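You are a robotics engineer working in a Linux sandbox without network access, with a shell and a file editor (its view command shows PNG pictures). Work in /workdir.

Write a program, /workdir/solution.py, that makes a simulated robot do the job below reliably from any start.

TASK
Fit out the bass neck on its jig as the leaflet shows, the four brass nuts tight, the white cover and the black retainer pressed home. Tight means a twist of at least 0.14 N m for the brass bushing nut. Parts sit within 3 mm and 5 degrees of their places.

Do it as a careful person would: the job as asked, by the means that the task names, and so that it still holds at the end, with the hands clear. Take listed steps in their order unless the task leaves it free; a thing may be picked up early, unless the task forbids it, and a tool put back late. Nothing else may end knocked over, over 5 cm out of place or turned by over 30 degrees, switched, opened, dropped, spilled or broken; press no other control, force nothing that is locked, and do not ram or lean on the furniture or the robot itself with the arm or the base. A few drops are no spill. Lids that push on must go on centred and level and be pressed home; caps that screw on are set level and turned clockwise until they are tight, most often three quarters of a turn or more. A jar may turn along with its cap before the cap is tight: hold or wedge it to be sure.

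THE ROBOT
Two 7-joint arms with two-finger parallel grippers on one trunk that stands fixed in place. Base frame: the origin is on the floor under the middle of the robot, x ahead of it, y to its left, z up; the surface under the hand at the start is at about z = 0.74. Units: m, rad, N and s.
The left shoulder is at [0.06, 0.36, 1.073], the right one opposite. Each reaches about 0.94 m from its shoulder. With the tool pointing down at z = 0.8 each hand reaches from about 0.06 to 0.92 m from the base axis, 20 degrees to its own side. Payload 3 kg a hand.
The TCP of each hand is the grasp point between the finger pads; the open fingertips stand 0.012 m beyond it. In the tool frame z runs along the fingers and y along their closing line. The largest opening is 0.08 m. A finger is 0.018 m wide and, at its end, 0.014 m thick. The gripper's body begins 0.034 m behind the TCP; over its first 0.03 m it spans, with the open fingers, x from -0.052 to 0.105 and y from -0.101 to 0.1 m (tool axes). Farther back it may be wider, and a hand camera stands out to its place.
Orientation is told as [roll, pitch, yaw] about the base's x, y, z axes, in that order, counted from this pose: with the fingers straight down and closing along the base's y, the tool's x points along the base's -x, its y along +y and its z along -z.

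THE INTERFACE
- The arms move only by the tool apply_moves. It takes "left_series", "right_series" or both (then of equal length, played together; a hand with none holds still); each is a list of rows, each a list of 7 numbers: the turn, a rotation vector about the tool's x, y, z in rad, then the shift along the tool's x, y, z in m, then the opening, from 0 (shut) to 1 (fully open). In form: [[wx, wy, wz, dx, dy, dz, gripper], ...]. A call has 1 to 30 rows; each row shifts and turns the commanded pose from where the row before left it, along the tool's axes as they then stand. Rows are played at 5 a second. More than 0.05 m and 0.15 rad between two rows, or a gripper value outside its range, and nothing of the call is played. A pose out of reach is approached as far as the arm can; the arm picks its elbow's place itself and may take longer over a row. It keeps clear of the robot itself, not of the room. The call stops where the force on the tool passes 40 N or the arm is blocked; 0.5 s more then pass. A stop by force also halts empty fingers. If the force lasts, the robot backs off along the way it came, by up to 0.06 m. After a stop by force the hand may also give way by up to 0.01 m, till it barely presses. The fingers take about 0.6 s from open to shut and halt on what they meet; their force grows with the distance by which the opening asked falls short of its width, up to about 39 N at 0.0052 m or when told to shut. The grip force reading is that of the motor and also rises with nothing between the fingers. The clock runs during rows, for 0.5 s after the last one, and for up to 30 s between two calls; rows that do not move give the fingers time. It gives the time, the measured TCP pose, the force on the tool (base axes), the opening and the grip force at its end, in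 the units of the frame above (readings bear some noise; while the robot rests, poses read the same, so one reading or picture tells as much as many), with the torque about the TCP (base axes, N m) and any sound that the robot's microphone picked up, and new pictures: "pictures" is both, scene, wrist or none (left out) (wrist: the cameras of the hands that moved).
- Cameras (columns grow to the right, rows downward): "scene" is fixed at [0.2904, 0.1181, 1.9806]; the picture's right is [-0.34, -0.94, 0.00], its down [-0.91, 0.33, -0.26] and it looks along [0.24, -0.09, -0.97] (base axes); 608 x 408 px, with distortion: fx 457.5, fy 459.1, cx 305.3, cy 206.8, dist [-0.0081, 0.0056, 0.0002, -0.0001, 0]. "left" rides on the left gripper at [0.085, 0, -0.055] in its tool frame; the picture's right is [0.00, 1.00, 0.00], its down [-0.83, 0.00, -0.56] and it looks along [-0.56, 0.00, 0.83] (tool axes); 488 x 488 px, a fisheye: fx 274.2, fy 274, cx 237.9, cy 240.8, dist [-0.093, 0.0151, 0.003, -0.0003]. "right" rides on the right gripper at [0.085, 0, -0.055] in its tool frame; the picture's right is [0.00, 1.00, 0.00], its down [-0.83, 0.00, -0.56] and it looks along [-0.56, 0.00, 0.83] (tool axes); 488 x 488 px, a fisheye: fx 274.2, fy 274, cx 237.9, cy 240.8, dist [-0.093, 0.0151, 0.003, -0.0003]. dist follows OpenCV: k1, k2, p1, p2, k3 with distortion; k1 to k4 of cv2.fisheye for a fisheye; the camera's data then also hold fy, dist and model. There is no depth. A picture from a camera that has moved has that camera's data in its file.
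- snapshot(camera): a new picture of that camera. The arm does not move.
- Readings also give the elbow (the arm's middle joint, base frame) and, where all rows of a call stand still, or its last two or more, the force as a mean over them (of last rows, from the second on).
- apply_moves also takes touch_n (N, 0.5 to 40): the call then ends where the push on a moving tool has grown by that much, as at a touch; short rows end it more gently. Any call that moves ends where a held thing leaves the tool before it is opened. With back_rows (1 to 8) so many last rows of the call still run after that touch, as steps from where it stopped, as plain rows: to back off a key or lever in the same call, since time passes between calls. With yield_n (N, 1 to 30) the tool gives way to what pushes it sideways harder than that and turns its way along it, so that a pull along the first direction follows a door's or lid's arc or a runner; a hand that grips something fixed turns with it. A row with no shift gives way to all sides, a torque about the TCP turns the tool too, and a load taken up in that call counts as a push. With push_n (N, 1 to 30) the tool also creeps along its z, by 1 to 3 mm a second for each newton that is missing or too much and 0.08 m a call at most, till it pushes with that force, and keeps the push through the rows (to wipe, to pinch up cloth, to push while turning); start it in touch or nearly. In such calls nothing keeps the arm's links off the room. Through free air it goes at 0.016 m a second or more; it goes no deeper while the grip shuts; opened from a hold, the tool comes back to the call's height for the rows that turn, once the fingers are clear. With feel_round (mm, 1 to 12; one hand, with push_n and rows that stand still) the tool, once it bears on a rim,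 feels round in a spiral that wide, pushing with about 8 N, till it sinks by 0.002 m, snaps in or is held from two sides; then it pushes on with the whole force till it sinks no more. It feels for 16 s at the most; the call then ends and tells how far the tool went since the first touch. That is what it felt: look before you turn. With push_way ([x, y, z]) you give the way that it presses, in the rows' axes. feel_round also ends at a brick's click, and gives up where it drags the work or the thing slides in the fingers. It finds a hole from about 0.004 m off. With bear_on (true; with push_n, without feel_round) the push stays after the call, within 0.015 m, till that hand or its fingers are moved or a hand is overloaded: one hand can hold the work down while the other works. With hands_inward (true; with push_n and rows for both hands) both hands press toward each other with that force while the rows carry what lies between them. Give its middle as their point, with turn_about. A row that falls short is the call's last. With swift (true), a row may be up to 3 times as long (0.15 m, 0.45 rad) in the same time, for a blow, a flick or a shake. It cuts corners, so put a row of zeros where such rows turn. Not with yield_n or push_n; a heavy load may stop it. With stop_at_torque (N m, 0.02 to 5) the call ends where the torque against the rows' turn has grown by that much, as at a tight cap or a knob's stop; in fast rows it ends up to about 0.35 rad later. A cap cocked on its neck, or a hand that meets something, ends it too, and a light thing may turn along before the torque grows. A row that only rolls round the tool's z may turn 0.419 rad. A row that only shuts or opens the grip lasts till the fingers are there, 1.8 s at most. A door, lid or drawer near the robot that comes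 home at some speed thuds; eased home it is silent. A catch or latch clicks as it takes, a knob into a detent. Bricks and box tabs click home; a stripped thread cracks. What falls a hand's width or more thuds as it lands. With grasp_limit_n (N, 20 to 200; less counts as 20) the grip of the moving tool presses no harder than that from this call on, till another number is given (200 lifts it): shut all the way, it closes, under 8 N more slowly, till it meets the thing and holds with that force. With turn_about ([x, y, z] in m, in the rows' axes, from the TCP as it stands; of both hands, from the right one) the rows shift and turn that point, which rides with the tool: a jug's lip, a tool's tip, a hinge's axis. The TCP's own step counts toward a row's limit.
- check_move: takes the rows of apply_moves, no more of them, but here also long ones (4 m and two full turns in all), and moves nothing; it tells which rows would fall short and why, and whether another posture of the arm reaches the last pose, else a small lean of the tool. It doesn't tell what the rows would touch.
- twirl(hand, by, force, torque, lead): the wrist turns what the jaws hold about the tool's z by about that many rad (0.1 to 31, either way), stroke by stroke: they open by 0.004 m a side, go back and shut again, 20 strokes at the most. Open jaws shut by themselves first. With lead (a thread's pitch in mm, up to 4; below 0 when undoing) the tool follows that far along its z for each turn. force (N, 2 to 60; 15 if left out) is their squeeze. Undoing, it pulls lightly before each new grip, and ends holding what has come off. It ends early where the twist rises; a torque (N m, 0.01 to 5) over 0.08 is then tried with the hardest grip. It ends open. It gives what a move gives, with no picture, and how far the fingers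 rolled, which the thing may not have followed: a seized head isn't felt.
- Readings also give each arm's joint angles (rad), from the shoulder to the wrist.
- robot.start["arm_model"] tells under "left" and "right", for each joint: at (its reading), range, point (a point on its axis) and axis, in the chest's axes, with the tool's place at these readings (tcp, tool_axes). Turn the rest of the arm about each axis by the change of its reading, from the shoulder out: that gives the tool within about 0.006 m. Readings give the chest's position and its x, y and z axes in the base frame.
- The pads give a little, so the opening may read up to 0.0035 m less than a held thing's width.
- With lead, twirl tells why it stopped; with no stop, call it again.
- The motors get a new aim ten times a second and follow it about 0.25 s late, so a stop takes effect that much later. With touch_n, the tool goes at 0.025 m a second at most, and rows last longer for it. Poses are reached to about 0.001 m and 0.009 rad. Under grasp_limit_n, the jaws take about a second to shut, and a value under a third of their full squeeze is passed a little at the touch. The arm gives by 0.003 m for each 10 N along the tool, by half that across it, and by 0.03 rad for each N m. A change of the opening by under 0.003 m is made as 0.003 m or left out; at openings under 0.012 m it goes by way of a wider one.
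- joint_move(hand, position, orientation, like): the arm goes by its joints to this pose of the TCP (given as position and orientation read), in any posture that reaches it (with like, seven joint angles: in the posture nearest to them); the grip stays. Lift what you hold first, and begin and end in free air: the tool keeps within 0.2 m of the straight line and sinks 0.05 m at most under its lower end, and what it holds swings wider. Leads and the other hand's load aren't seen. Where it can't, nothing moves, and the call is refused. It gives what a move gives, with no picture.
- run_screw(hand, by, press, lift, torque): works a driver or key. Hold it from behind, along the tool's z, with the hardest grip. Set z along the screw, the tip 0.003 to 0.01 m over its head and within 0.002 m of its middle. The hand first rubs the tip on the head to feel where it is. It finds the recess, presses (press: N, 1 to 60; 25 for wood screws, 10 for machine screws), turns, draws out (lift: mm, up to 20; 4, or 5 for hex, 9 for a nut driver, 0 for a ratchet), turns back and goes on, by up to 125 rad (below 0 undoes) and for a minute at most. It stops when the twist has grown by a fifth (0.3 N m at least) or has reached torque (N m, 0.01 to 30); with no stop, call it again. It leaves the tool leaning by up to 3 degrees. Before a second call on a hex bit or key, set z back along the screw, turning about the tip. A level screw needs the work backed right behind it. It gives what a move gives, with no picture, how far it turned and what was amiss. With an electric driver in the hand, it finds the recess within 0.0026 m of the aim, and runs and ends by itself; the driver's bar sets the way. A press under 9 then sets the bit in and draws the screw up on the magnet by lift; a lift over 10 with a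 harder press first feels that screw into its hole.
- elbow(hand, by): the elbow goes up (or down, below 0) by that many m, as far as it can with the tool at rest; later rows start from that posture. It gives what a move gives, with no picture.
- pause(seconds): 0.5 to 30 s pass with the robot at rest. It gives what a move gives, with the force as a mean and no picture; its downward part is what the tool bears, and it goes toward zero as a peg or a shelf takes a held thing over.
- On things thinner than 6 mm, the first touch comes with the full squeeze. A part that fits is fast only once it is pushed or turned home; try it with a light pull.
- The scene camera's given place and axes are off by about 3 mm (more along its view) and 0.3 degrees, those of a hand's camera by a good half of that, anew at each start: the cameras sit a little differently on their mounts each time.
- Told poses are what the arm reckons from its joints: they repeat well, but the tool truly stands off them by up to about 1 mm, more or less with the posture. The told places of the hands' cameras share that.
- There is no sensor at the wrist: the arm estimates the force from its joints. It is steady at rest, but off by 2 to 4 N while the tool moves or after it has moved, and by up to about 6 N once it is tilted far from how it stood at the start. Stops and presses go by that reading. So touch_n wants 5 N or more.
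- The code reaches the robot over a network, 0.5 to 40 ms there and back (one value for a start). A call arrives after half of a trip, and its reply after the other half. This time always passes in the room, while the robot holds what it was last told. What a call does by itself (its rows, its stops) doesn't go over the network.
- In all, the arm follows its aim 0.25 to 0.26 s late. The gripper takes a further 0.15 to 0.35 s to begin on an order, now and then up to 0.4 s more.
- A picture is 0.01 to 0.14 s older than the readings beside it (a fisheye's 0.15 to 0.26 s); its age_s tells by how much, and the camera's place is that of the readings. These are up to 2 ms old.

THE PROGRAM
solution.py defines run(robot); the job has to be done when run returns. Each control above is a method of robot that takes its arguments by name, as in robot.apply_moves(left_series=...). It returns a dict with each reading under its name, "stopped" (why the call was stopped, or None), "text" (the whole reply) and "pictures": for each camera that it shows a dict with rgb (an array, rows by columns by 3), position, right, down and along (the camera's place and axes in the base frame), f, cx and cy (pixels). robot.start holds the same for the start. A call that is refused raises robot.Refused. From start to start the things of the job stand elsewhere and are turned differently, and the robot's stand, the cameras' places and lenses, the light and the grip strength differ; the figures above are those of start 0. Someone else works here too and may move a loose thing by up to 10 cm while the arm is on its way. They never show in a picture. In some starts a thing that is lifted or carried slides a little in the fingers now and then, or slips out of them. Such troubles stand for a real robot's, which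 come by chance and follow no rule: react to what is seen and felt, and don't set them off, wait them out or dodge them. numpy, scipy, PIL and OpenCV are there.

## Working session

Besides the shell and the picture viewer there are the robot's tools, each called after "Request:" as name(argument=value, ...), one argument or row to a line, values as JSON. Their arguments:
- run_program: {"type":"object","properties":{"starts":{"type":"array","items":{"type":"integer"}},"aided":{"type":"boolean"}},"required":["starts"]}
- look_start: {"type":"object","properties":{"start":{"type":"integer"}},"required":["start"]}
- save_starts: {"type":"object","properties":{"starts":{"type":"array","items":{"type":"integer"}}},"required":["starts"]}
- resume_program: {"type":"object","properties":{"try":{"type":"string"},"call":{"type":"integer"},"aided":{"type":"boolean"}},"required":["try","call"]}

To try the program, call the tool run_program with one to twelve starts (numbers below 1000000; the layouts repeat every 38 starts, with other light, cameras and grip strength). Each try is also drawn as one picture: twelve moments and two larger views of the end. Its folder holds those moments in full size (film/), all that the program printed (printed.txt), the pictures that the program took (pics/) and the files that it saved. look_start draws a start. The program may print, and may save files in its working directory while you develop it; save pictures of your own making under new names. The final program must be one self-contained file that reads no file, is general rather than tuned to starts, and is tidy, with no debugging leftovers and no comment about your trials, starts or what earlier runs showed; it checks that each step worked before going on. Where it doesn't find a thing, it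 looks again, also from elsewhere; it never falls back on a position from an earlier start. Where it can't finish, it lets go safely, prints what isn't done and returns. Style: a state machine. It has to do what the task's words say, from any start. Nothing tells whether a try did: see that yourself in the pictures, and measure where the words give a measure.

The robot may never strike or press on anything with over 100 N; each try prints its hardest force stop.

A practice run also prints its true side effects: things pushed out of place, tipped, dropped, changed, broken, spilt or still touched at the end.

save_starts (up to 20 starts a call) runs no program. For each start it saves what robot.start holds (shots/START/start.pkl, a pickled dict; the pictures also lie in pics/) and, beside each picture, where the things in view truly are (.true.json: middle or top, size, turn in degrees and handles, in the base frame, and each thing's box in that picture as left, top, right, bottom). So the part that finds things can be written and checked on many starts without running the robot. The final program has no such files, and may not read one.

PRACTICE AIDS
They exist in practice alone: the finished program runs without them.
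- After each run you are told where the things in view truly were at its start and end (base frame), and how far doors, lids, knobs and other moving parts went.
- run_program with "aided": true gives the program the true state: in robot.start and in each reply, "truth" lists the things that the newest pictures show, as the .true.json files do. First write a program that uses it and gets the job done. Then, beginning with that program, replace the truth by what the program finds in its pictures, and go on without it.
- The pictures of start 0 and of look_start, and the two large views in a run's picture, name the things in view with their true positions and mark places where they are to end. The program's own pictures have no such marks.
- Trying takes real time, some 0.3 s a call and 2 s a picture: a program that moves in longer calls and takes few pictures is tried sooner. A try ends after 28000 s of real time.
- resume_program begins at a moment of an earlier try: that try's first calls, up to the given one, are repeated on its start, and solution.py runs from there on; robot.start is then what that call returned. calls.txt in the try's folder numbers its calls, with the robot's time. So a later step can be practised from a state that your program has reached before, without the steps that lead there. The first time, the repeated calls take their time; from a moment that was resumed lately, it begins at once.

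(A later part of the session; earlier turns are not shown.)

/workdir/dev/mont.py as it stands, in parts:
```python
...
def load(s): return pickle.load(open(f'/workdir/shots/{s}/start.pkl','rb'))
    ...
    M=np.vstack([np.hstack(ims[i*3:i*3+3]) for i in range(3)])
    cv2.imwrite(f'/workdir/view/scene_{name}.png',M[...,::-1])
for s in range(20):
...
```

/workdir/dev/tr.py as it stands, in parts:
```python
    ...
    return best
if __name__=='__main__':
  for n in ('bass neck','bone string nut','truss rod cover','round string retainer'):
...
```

```bash
cd /workdir; ls runs/004_start0 runs/004_start0/pics | head -80; head -20 runs/004_start0/printed.txt; head runs/004_start0/calls.txt; ls
```

```text
runs/004_start0:
calls.txt
film
film.png
pics
printed.txt
snap_001_left_leaf.pkl
snap_002_left_leaf.pkl
snap_003_left_leaf.pkl
snap_004_left_leaf.pkl
snap_005_left_leaf.pkl
snap_006_left_leaf.pkl
snap_007_left_leaf.pkl
snap_008_left_leaf.pkl
snap_009_left_leaf.pkl
snap_010_left_leaf.pkl
snap_011_left_leaf.pkl
snap_012_left.pkl
snap_013_left.pkl
snap_014_left.pkl
snap_015_left.pkl
snap_016_left.pkl
snap_017_left.pkl
snap_018_left.pkl
snap_019_left.pkl
snap_020_left.pkl
snap_021_left.pkl
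snap_022_left.pkl
snap_023_right.pkl
snap_024_right.pkl
snap_025_right.pkl
snap_026_right.pkl
snap_027_right.pkl
snap_028_right.pkl
snap_029_right.pkl
snap_030_scene.pkl
solution.py

runs/004_start0/pics:
000_left.json
000_left.png
000_right.json
000_right.png
000_scene.json
000_scene.png
002_left.json
002_left.png
004_left.json
004_left.png
007_left.json
007_left.png
009_left.json
009_left.png
011_left.json
011_left.png
013_left.json
013_left.png
015_left.json
015_left.png
018_left.json
018_left.png
020_left.json
020_left.png
022_left.json
022_left.png
024_left.json
024_left.png
028_left.json
028_left.png
030_left.json
030_left.png
033_left.json
033_left.png
035_left.json
035_left.png
038_left.json
038_left.png
040_left.json
040_left.png
043_left.json
dict_keys(['stopped', 'text', 't', 'left_position', 'left_orientation', 'left_force', 'left_torque', 'left_width', 'left_grasp_force', 'left_joint angles', 'left_elbow', 'right_position', 'right_orientation', 'right_force', 'right_torque', 'right_width', 'right_grasp_force', 'right_joint angles', 'right_elbow', 'chest position', 'chest axes', 'truth', 'pictures', 'arm_model'])
left go [0.692  0.0526 1.011 ] err mm [-0.4 -0.4 -0. ] deg [-0.15  0.42  0.01] F [-1.2, -1.0, -1.1] w 0.08 t 1.7
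left go [0.9376 0.1847 1.0165] err mm [ 0.6 -0.   1.6] deg [ 0.2  -0.36  0.01] F [-0.7, -0.5, -2.7] w 0.08 t 3.9
left go [0.9283 0.0852 1.0165] err mm [ 0.  22.7  2.1] deg [-0.17 -0.33  0.15] F [-2.1, -1.0, -1.0] w 0.08 t 5.3
left go [ 0.918  -0.0244  1.0165] err mm [  7.1 121.8   0.9] deg [-0.12 -0.22  0.13] F [-1.8, -0.6, -1.5] w 0.08 t 6.1
left go [ 0.9087 -0.1239  1.0165] err mm [ 15.7 218.4   1.1] deg [-0.16 -0.22  0.1 ] F [-1.4, 0.7, -1.4] w 0.08 t 6.9
left go [0.9051 0.1878 0.9435] err mm [0.1 0.3 0.2] deg [-0.01 -0.06 -0.32] F [-2.9, -1.6, -3.0] w 0.08 t 8.4
left go [0.8958 0.0882 0.9435] err mm [-0.1  0.6 -0.6] deg [0.02 0.17 0.25] F [-2.0, -1.3, -0.5] w 0.08 t 9.6
left go [ 0.8855 -0.0213  0.9435] err mm [-0.  12.6 -0.4] deg [ 0.07 -0.24  0.03] F [-2.0, -1.4, -2.2] w 0.08 t 11.0
left go [ 0.8762 -0.1209  0.9435] err mm [  8.  109.4  -0.5] deg [ 0.07 -0.24  0.03] F [-1.1, -1.3, -2.9] w 0.08 t 11.8
left go [0.8628 0.0913 0.8969] err mm [-0.1 -0.5 -0.5] deg [-0.08  0.3  -0.08] F [-0.3, -1.5, -1.5] w 0.08 t 14.0
left go [ 0.8525 -0.0182  0.8969] err mm [-1.3  1.1 -0.4] deg [ 0.01  0.06 -0.15] F [-1.3, 0.0, -1.1] w 0.08 t 15.3
left go [0.6 0.2 1. ] err mm [ 0.7 -1.7  0.5] deg [ 0.   -0.17  0.23] F [-0.1, -0.1, -0.4] w 0.08 t 18.8
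left go [ 0.6977 -0.04    0.8517] err mm [-10.6  24.7  15.1] deg [ 0.21 -2.81 -0.21] F [0.7, 1.7, 1.6] w 0.08 t 21.4
left go [ 0.6707 -0.04    0.839 ] err mm [0.2 0.5 0.6] deg [-0.23  0.17  0.29] F [0.0, 1.1, 0.1] w 0.08 t 22.7
left go [ 0.6703 -0.0407  0.839 ] err mm [-0.3 -0.3 -0.9] deg [ 0.22 -0.1  -0.4 ] F [0.5, -0.1, -0.8] w 0.08 t 25.1
left go [0.6933 0.55   0.8813] err mm [-1.5  0.8 -1.4] deg [-0.26  0.11  0.3 ] F [0.2, 1.1, -0.2] w 0.08 t 28.7
left go [0.6662 0.5402 0.8556] err mm [ 0.3  0.  -0.1] deg [-0.17 -0.12  0.23] F [-0.4, 1.3, -0.5] w 0.08 t 31.3
left go [0.6787 0.25   0.9802] err mm [-2.3  0.4 -1.5] deg [-0.    0.   -0.52] F [0.6, 1.2, 0.8] w 0.08 t 34.6
left go [0.4977 0.     0.8417] err mm [ 0.6  0.  -1.4] deg [0.26 0.12 0.1 ] F [1.5, 1.9, 0.7] w 0.08 t 37.0
1 1.7 s apply_moves
2 1.7 s snapshot
3 3.9 s apply_moves
4 3.9 s snapshot
5 5.3 s apply_moves
6 5.3 s snapshot
7 6.1 s apply_moves
8 6.2 s snapshot
9 6.9 s apply_moves
10 6.9 s snapshot
dev
pics
runs
shots
solution.py
start0
view
```

```bash
cd /workdir; cat > dev/v.py <<'E'
import sys,pickle,glob,cv2,numpy as np
# usage: v.py out cols scale files...
def sheet(ims,cols):
    h=max(i.shape[0] for i in ims); w=max(i.shape[1] for i in ims)
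    ims=[cv2.copyMakeBorder(i,0,h-i.shape[0],0,w-i.shape[1],cv2.BORDER_CONSTANT) for i in ims]
    while len(ims)%cols: ims.append(np.zeros_like(ims[0]))
    return np.vstack([np.hstack(ims[i:i+cols]) for i in range(0,len(ims),cols)])
if __name__=='__main__':
    out,cols,sc=sys.argv[1],int(sys.argv[2]),float(sys.argv[3]); ims=[]
    for f in sys.argv[4:]:
        im=pickle.load(open(f,'rb'))['rgb'][...,::-1] if f.endswith('pkl') else cv2.imread(f)
        if im.shape[0]==im.shape[1]: im=im[::-1,::-1]
        im=cv2.resize(im,None,fx=sc,fy=sc,interpolation=cv2.INTER_CUBIC)
        cv2.putText(im,f.split('/')[-1],(5,15),0,0.45,(0,255,255),1)
        ims.append(im)
    cv2.imwrite('/workdir/view/'+out+'.png',sheet(ims,cols))
E
R=runs/004_start0; python3 dev/v.py a 2 2 $R/snap_001* $R/snap_002* $R/snap_003* $R/snap_006*;  python3 dev/v.py b 2 2 $R/snap_007* $R/snap_008* $R/snap_010* $R/snap_011*
```

```text
(no output)
```

View /workdir/view/a.png

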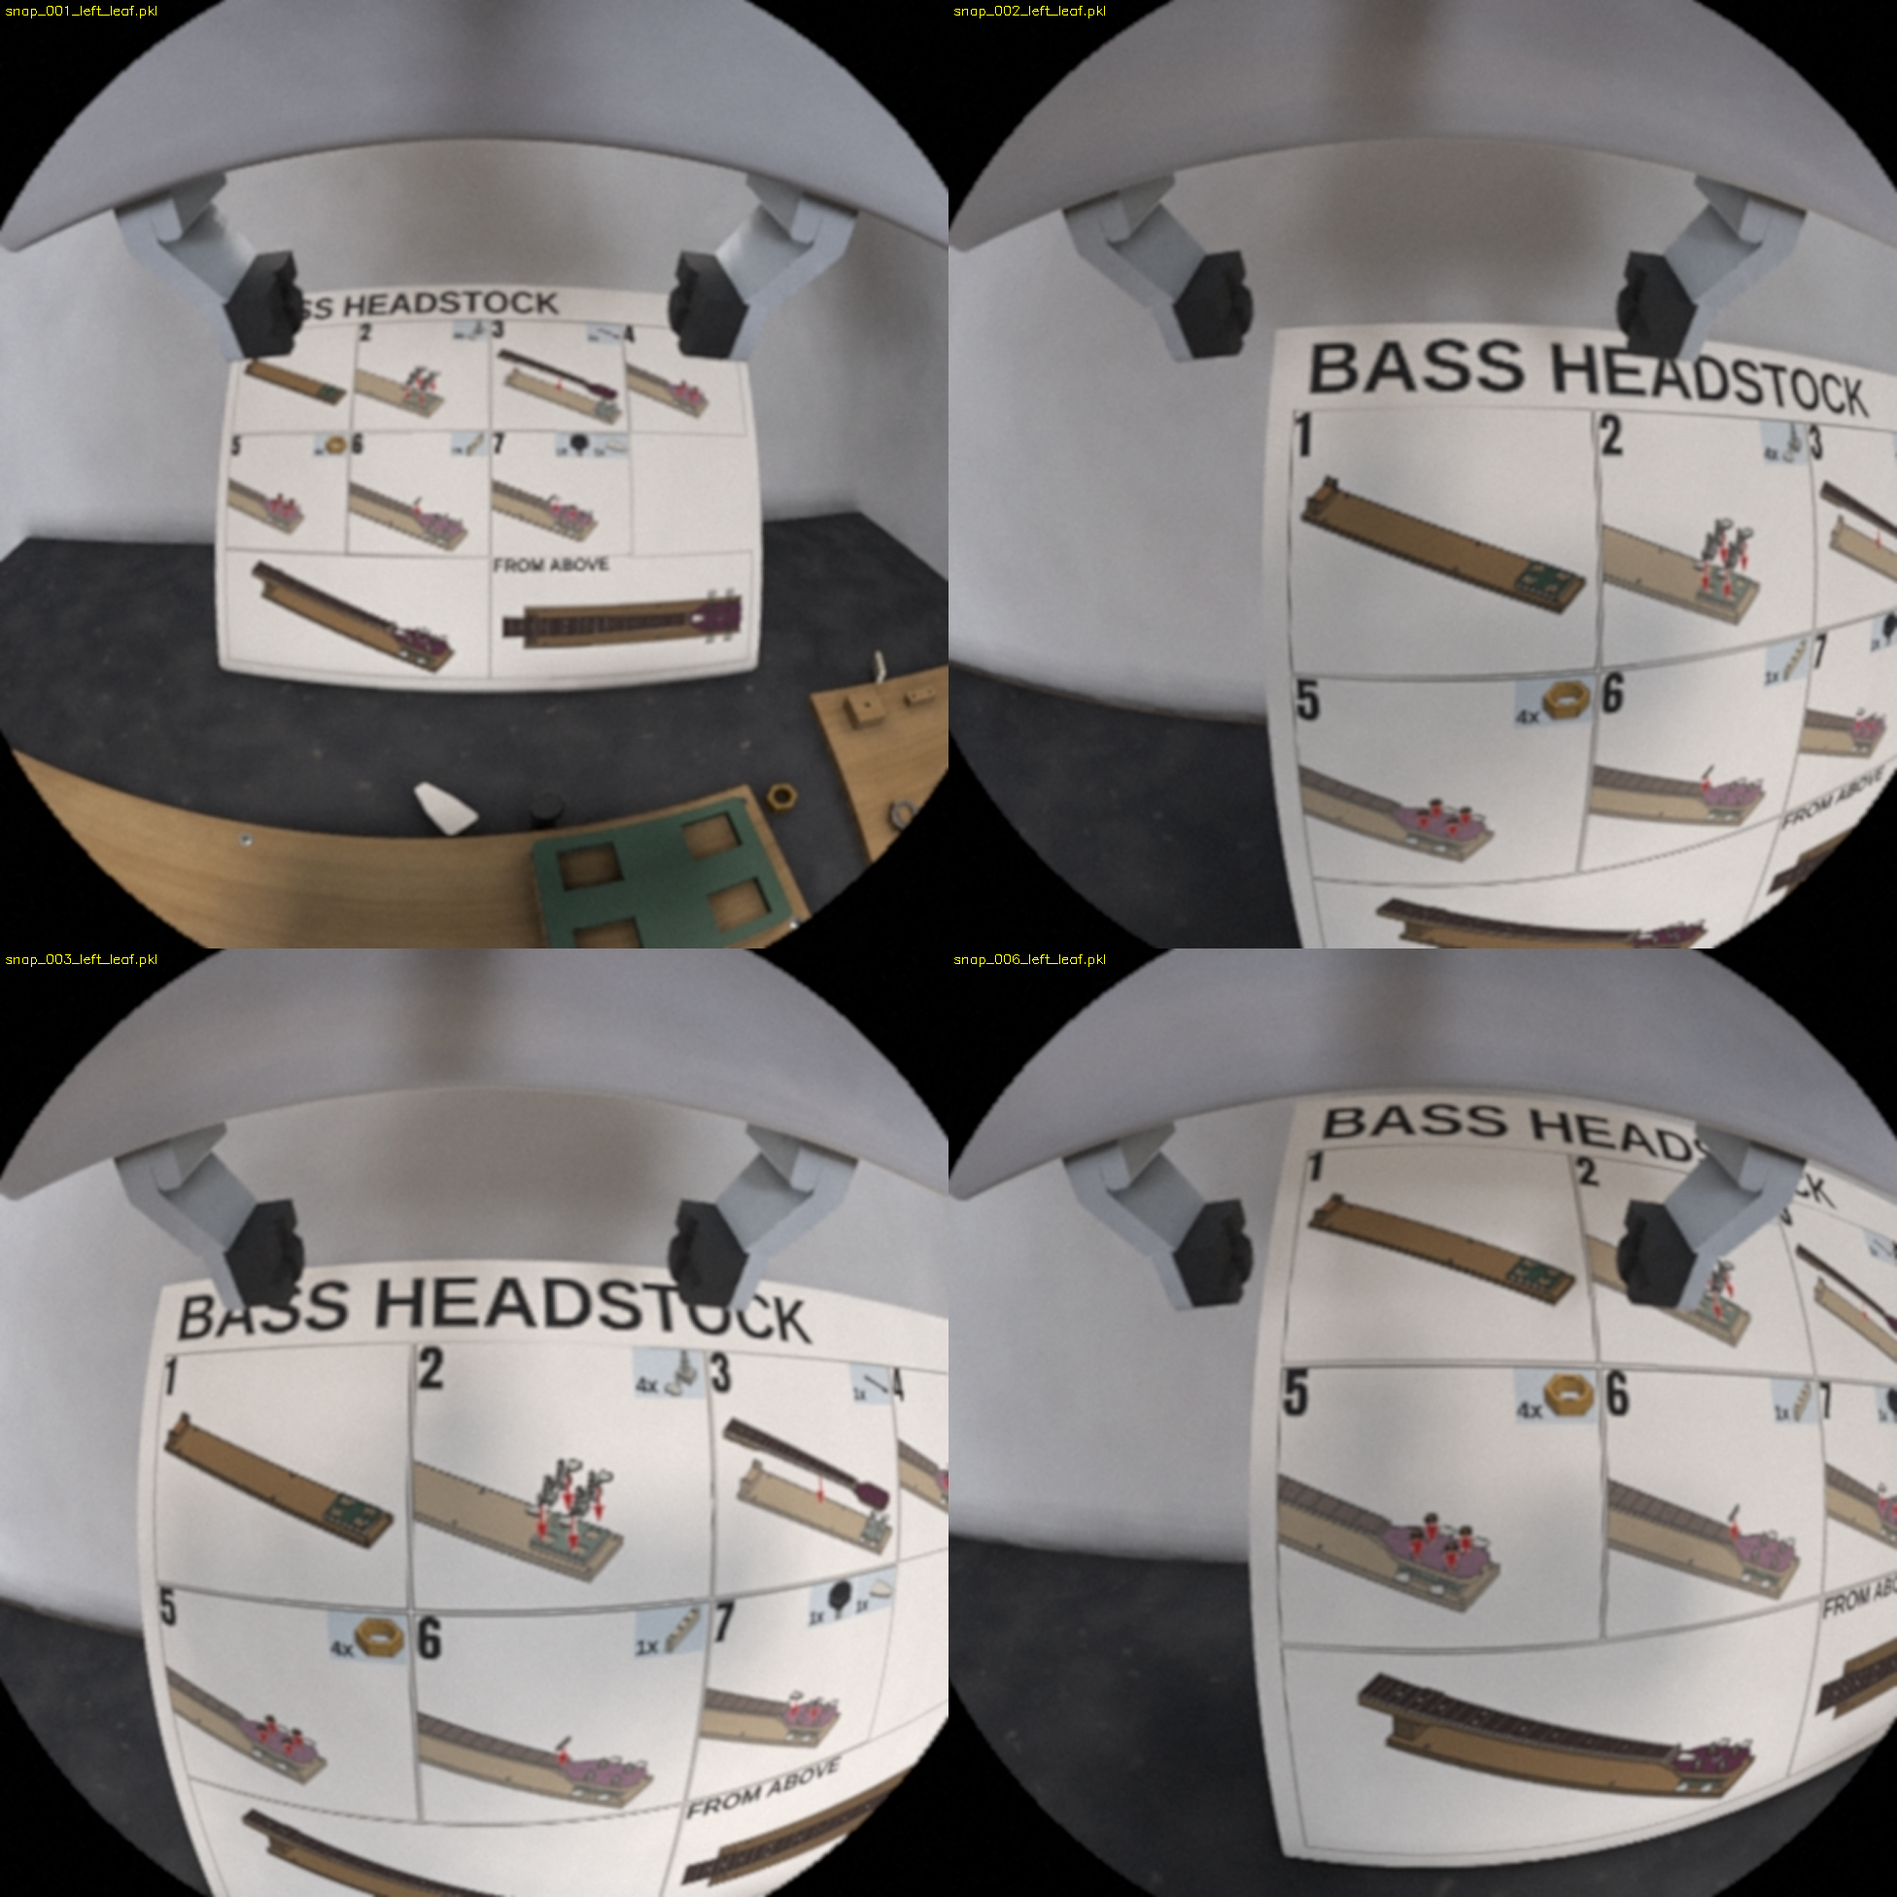

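View /workdir/view/b.png

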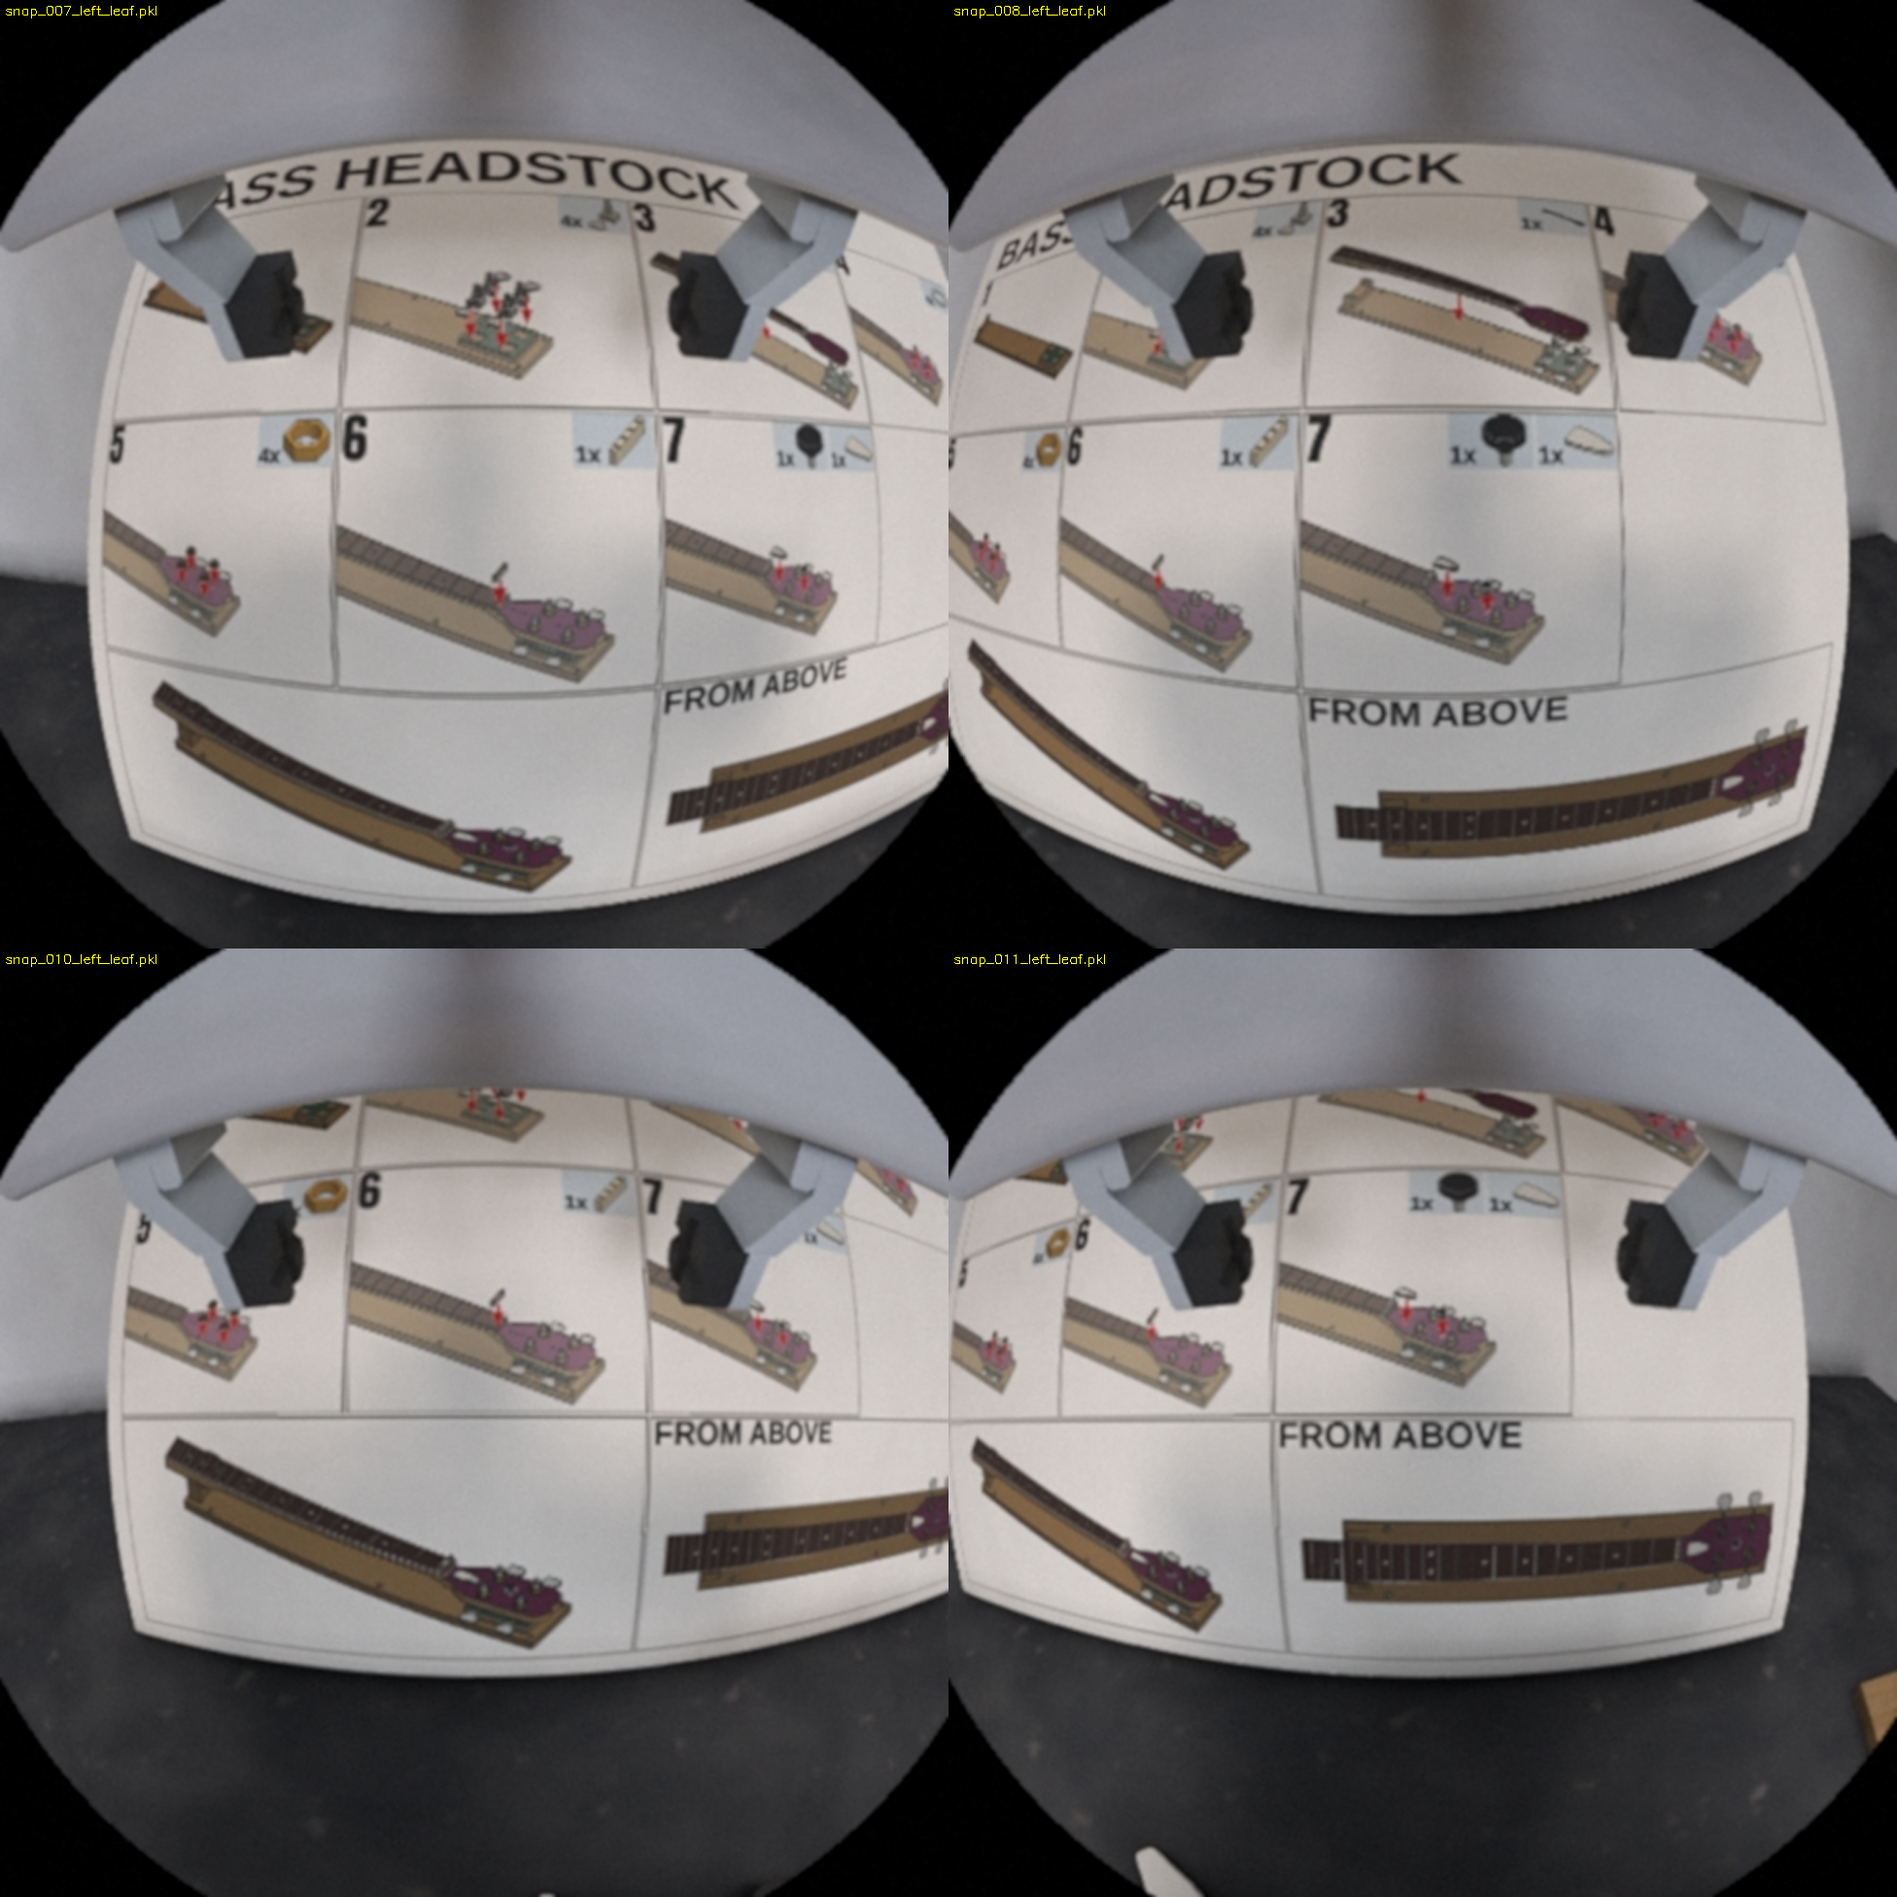

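```bash
cd /workdir; R=runs/004_start0; python3 dev/v.py a 3 1.3 $R/snap_01[2-6]* $R/snap_01[89]* $R/snap_02[01]*;  python3 dev/v.py b 3 1.3 $R/snap_02[2-9]*
```

```text
(no output)
```

View /workdir/view/a.png

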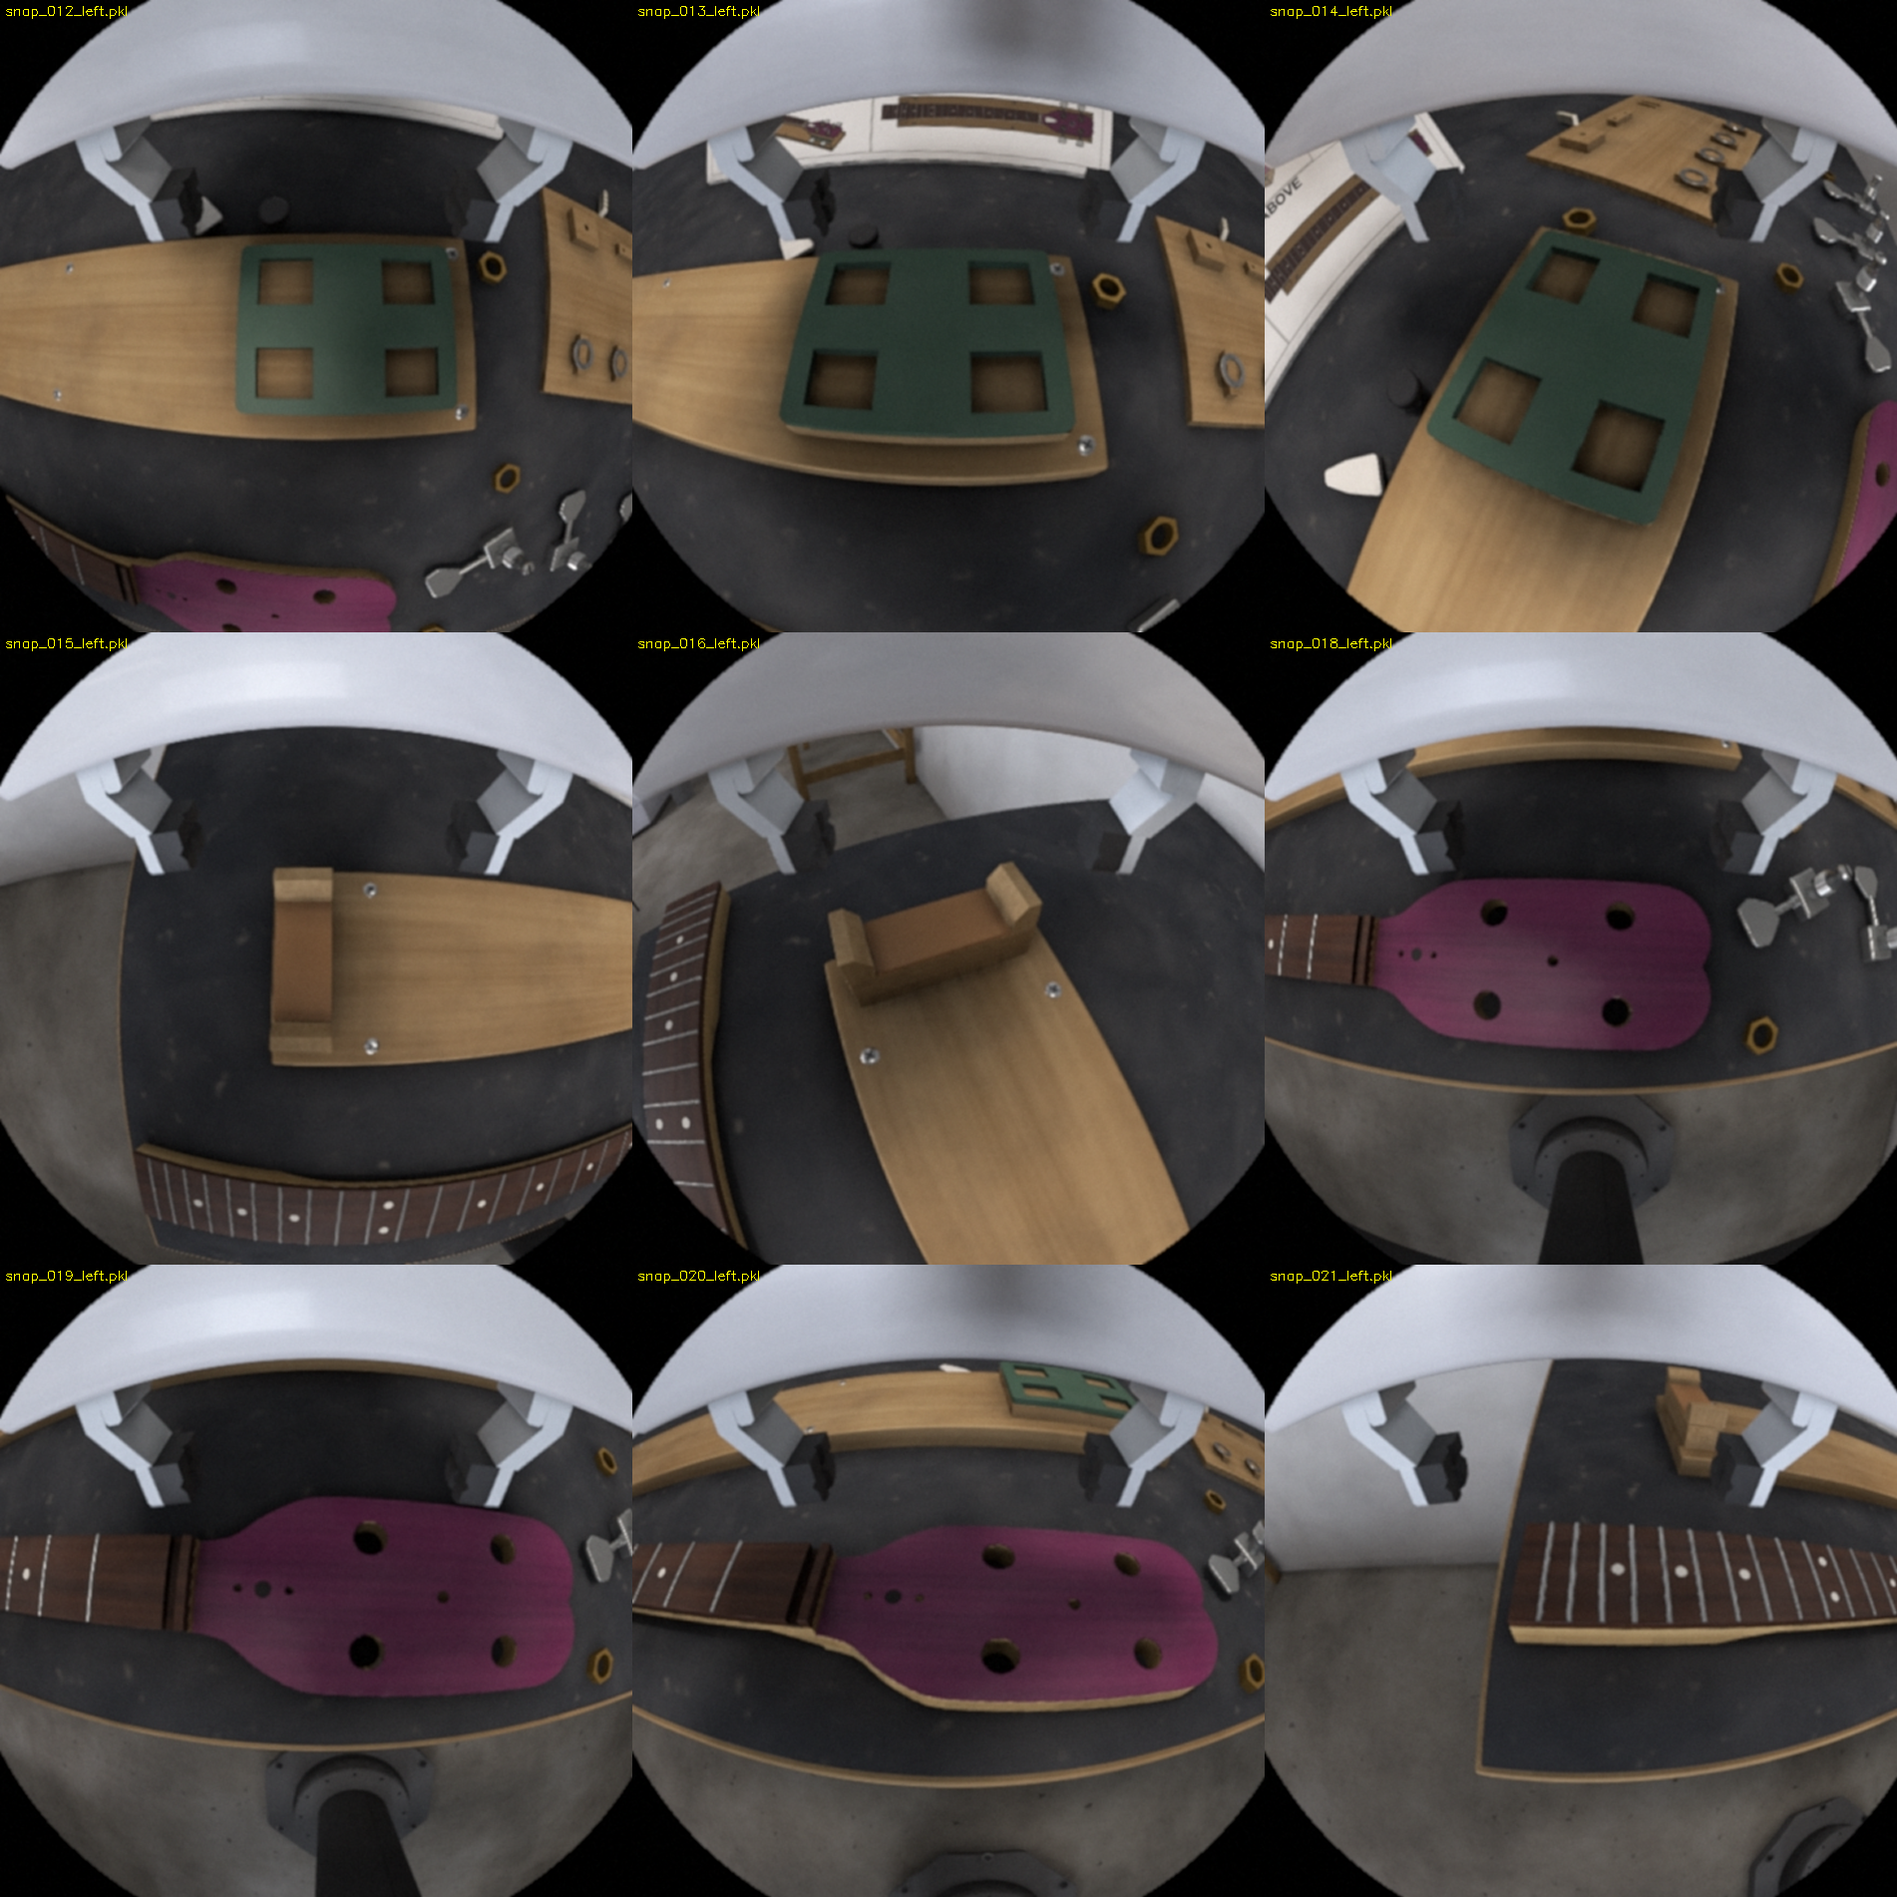

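View /workdir/view/b.png

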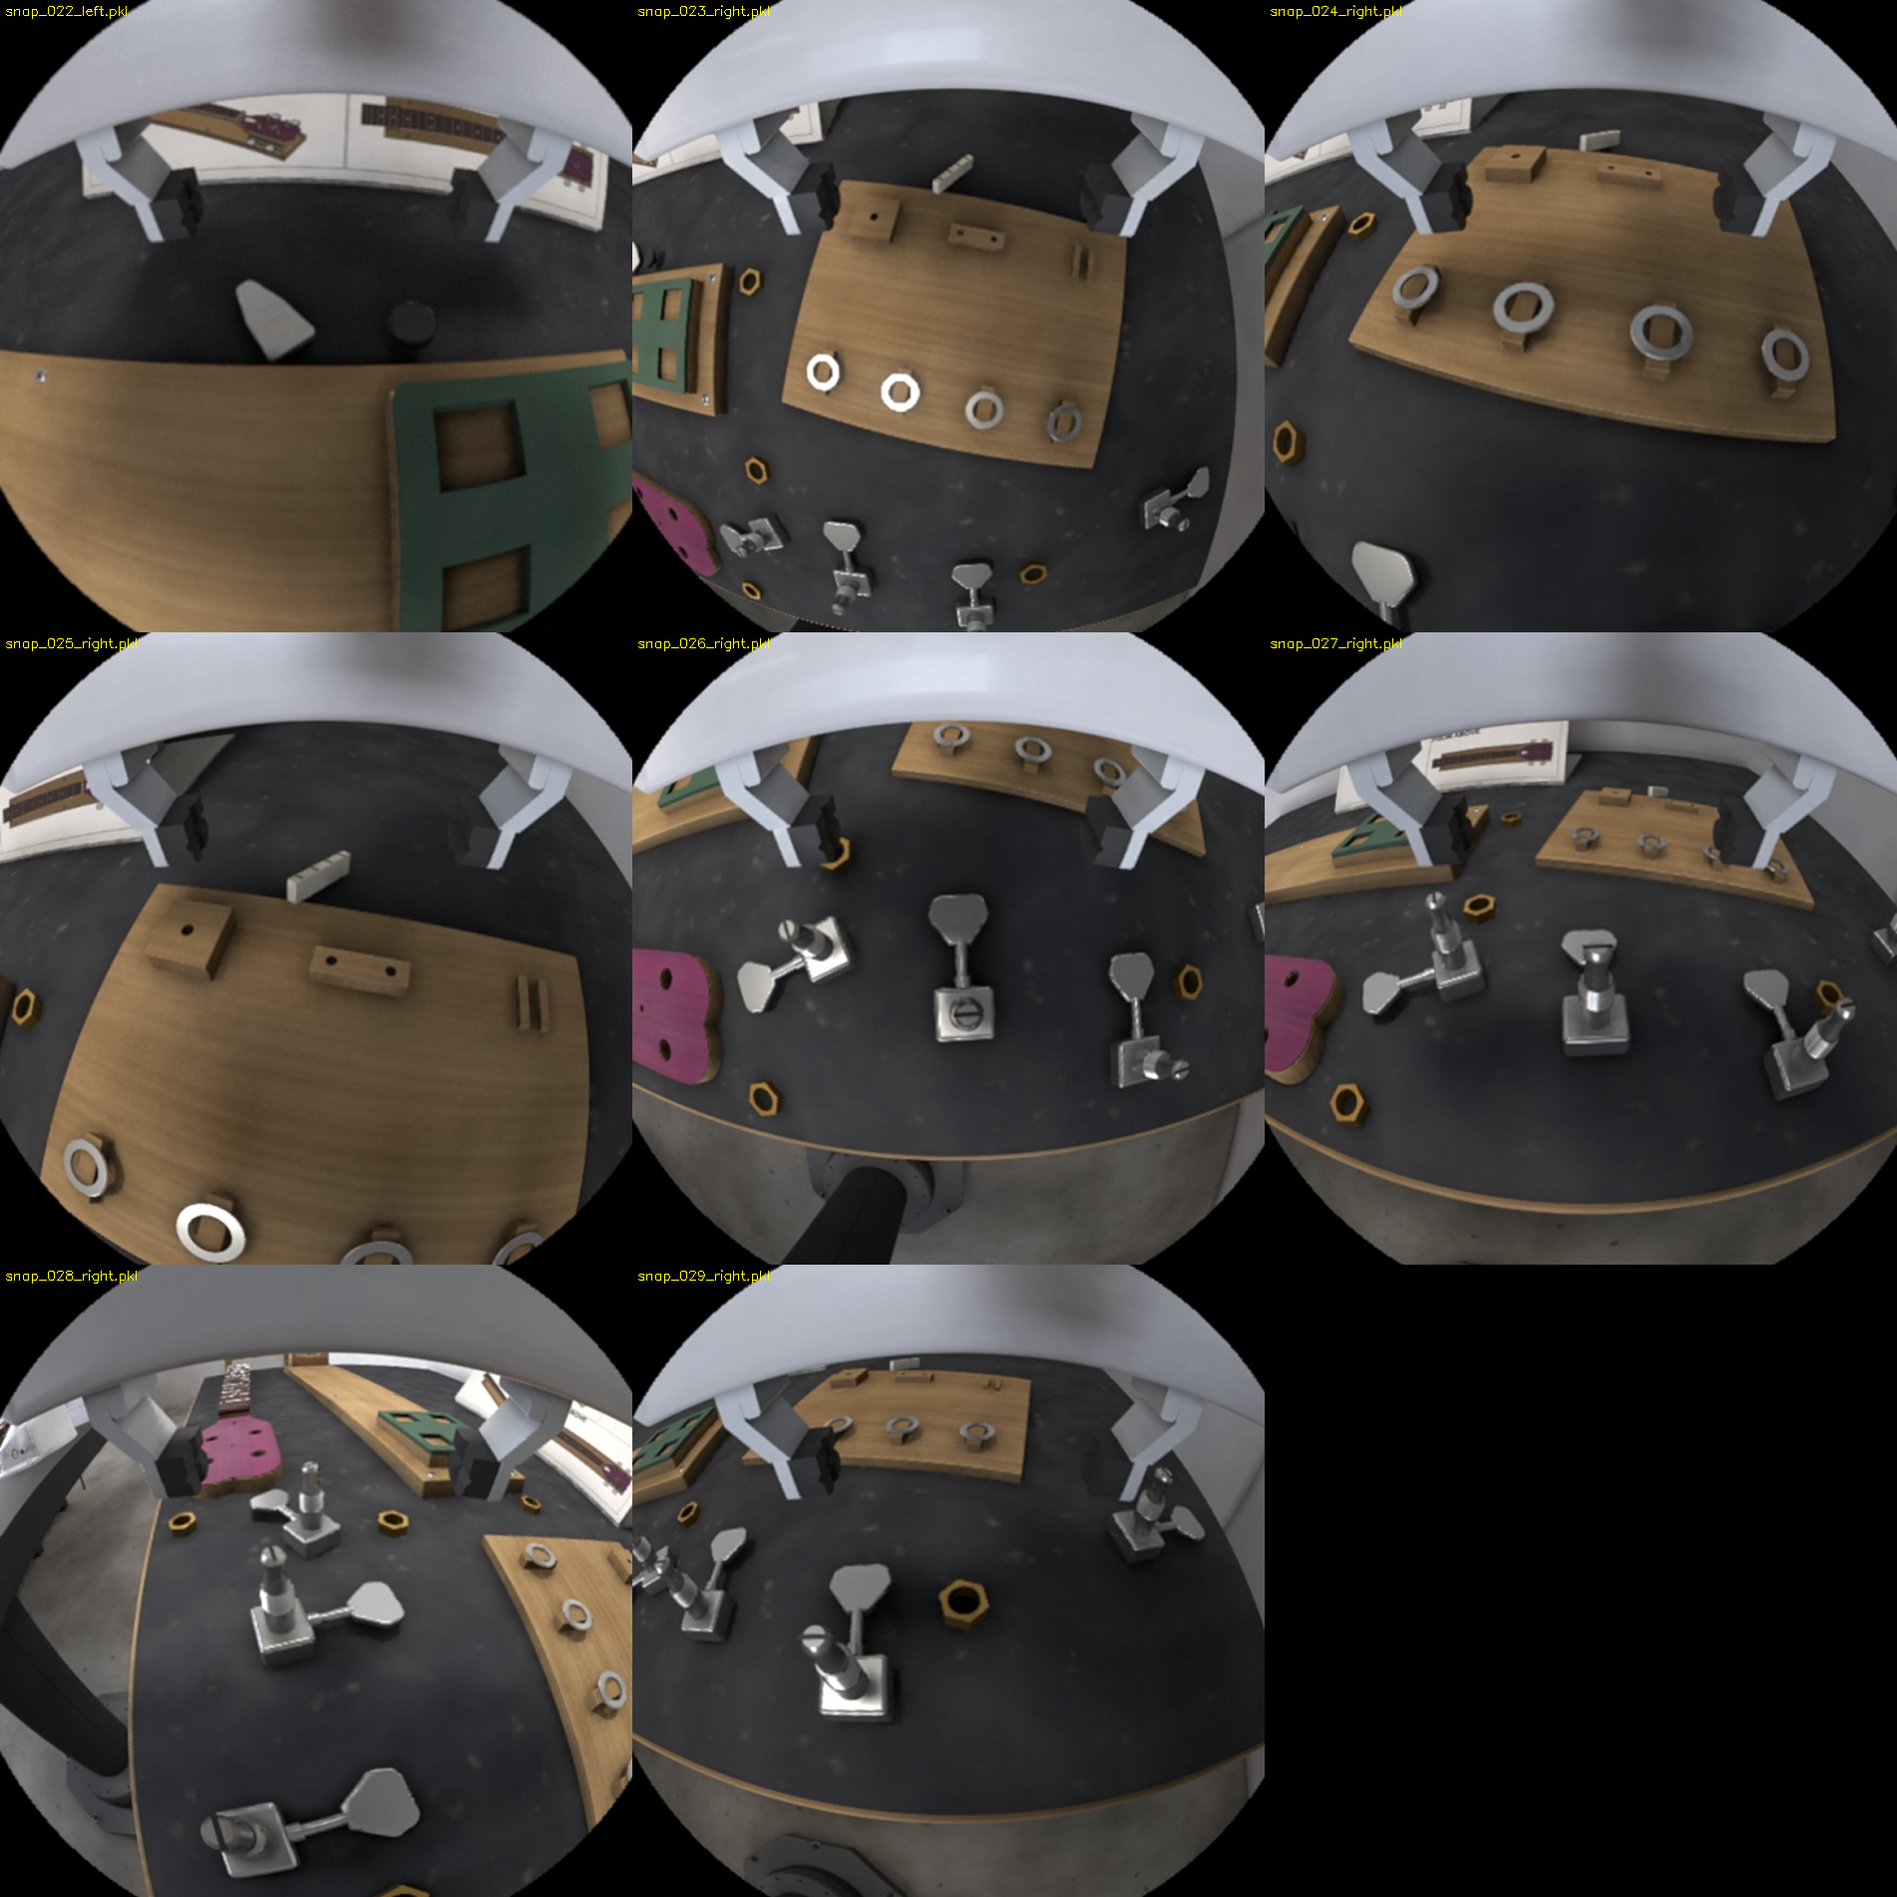

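```bash
cd /workdir; python3 - <<'E'
import pickle,cv2,numpy as np,sys
sys.path.insert(0,'dev')
from v import sheet
ims=[]
for s in range(40):
    im=pickle.load(open(f'shots/{s}/start.pkl','rb'))['pictures']['right']['rgb'][::-1,::-1,::-1]
    im=np.ascontiguousarray(im[150:470,40:420]); cv2.putText(im,str(s),(5,15),0,0.5,(0,255,255),1); ims.append(im)
cv2.imwrite('view/a.png',sheet(ims[:30],5))
E
```

```text
(no output)
```

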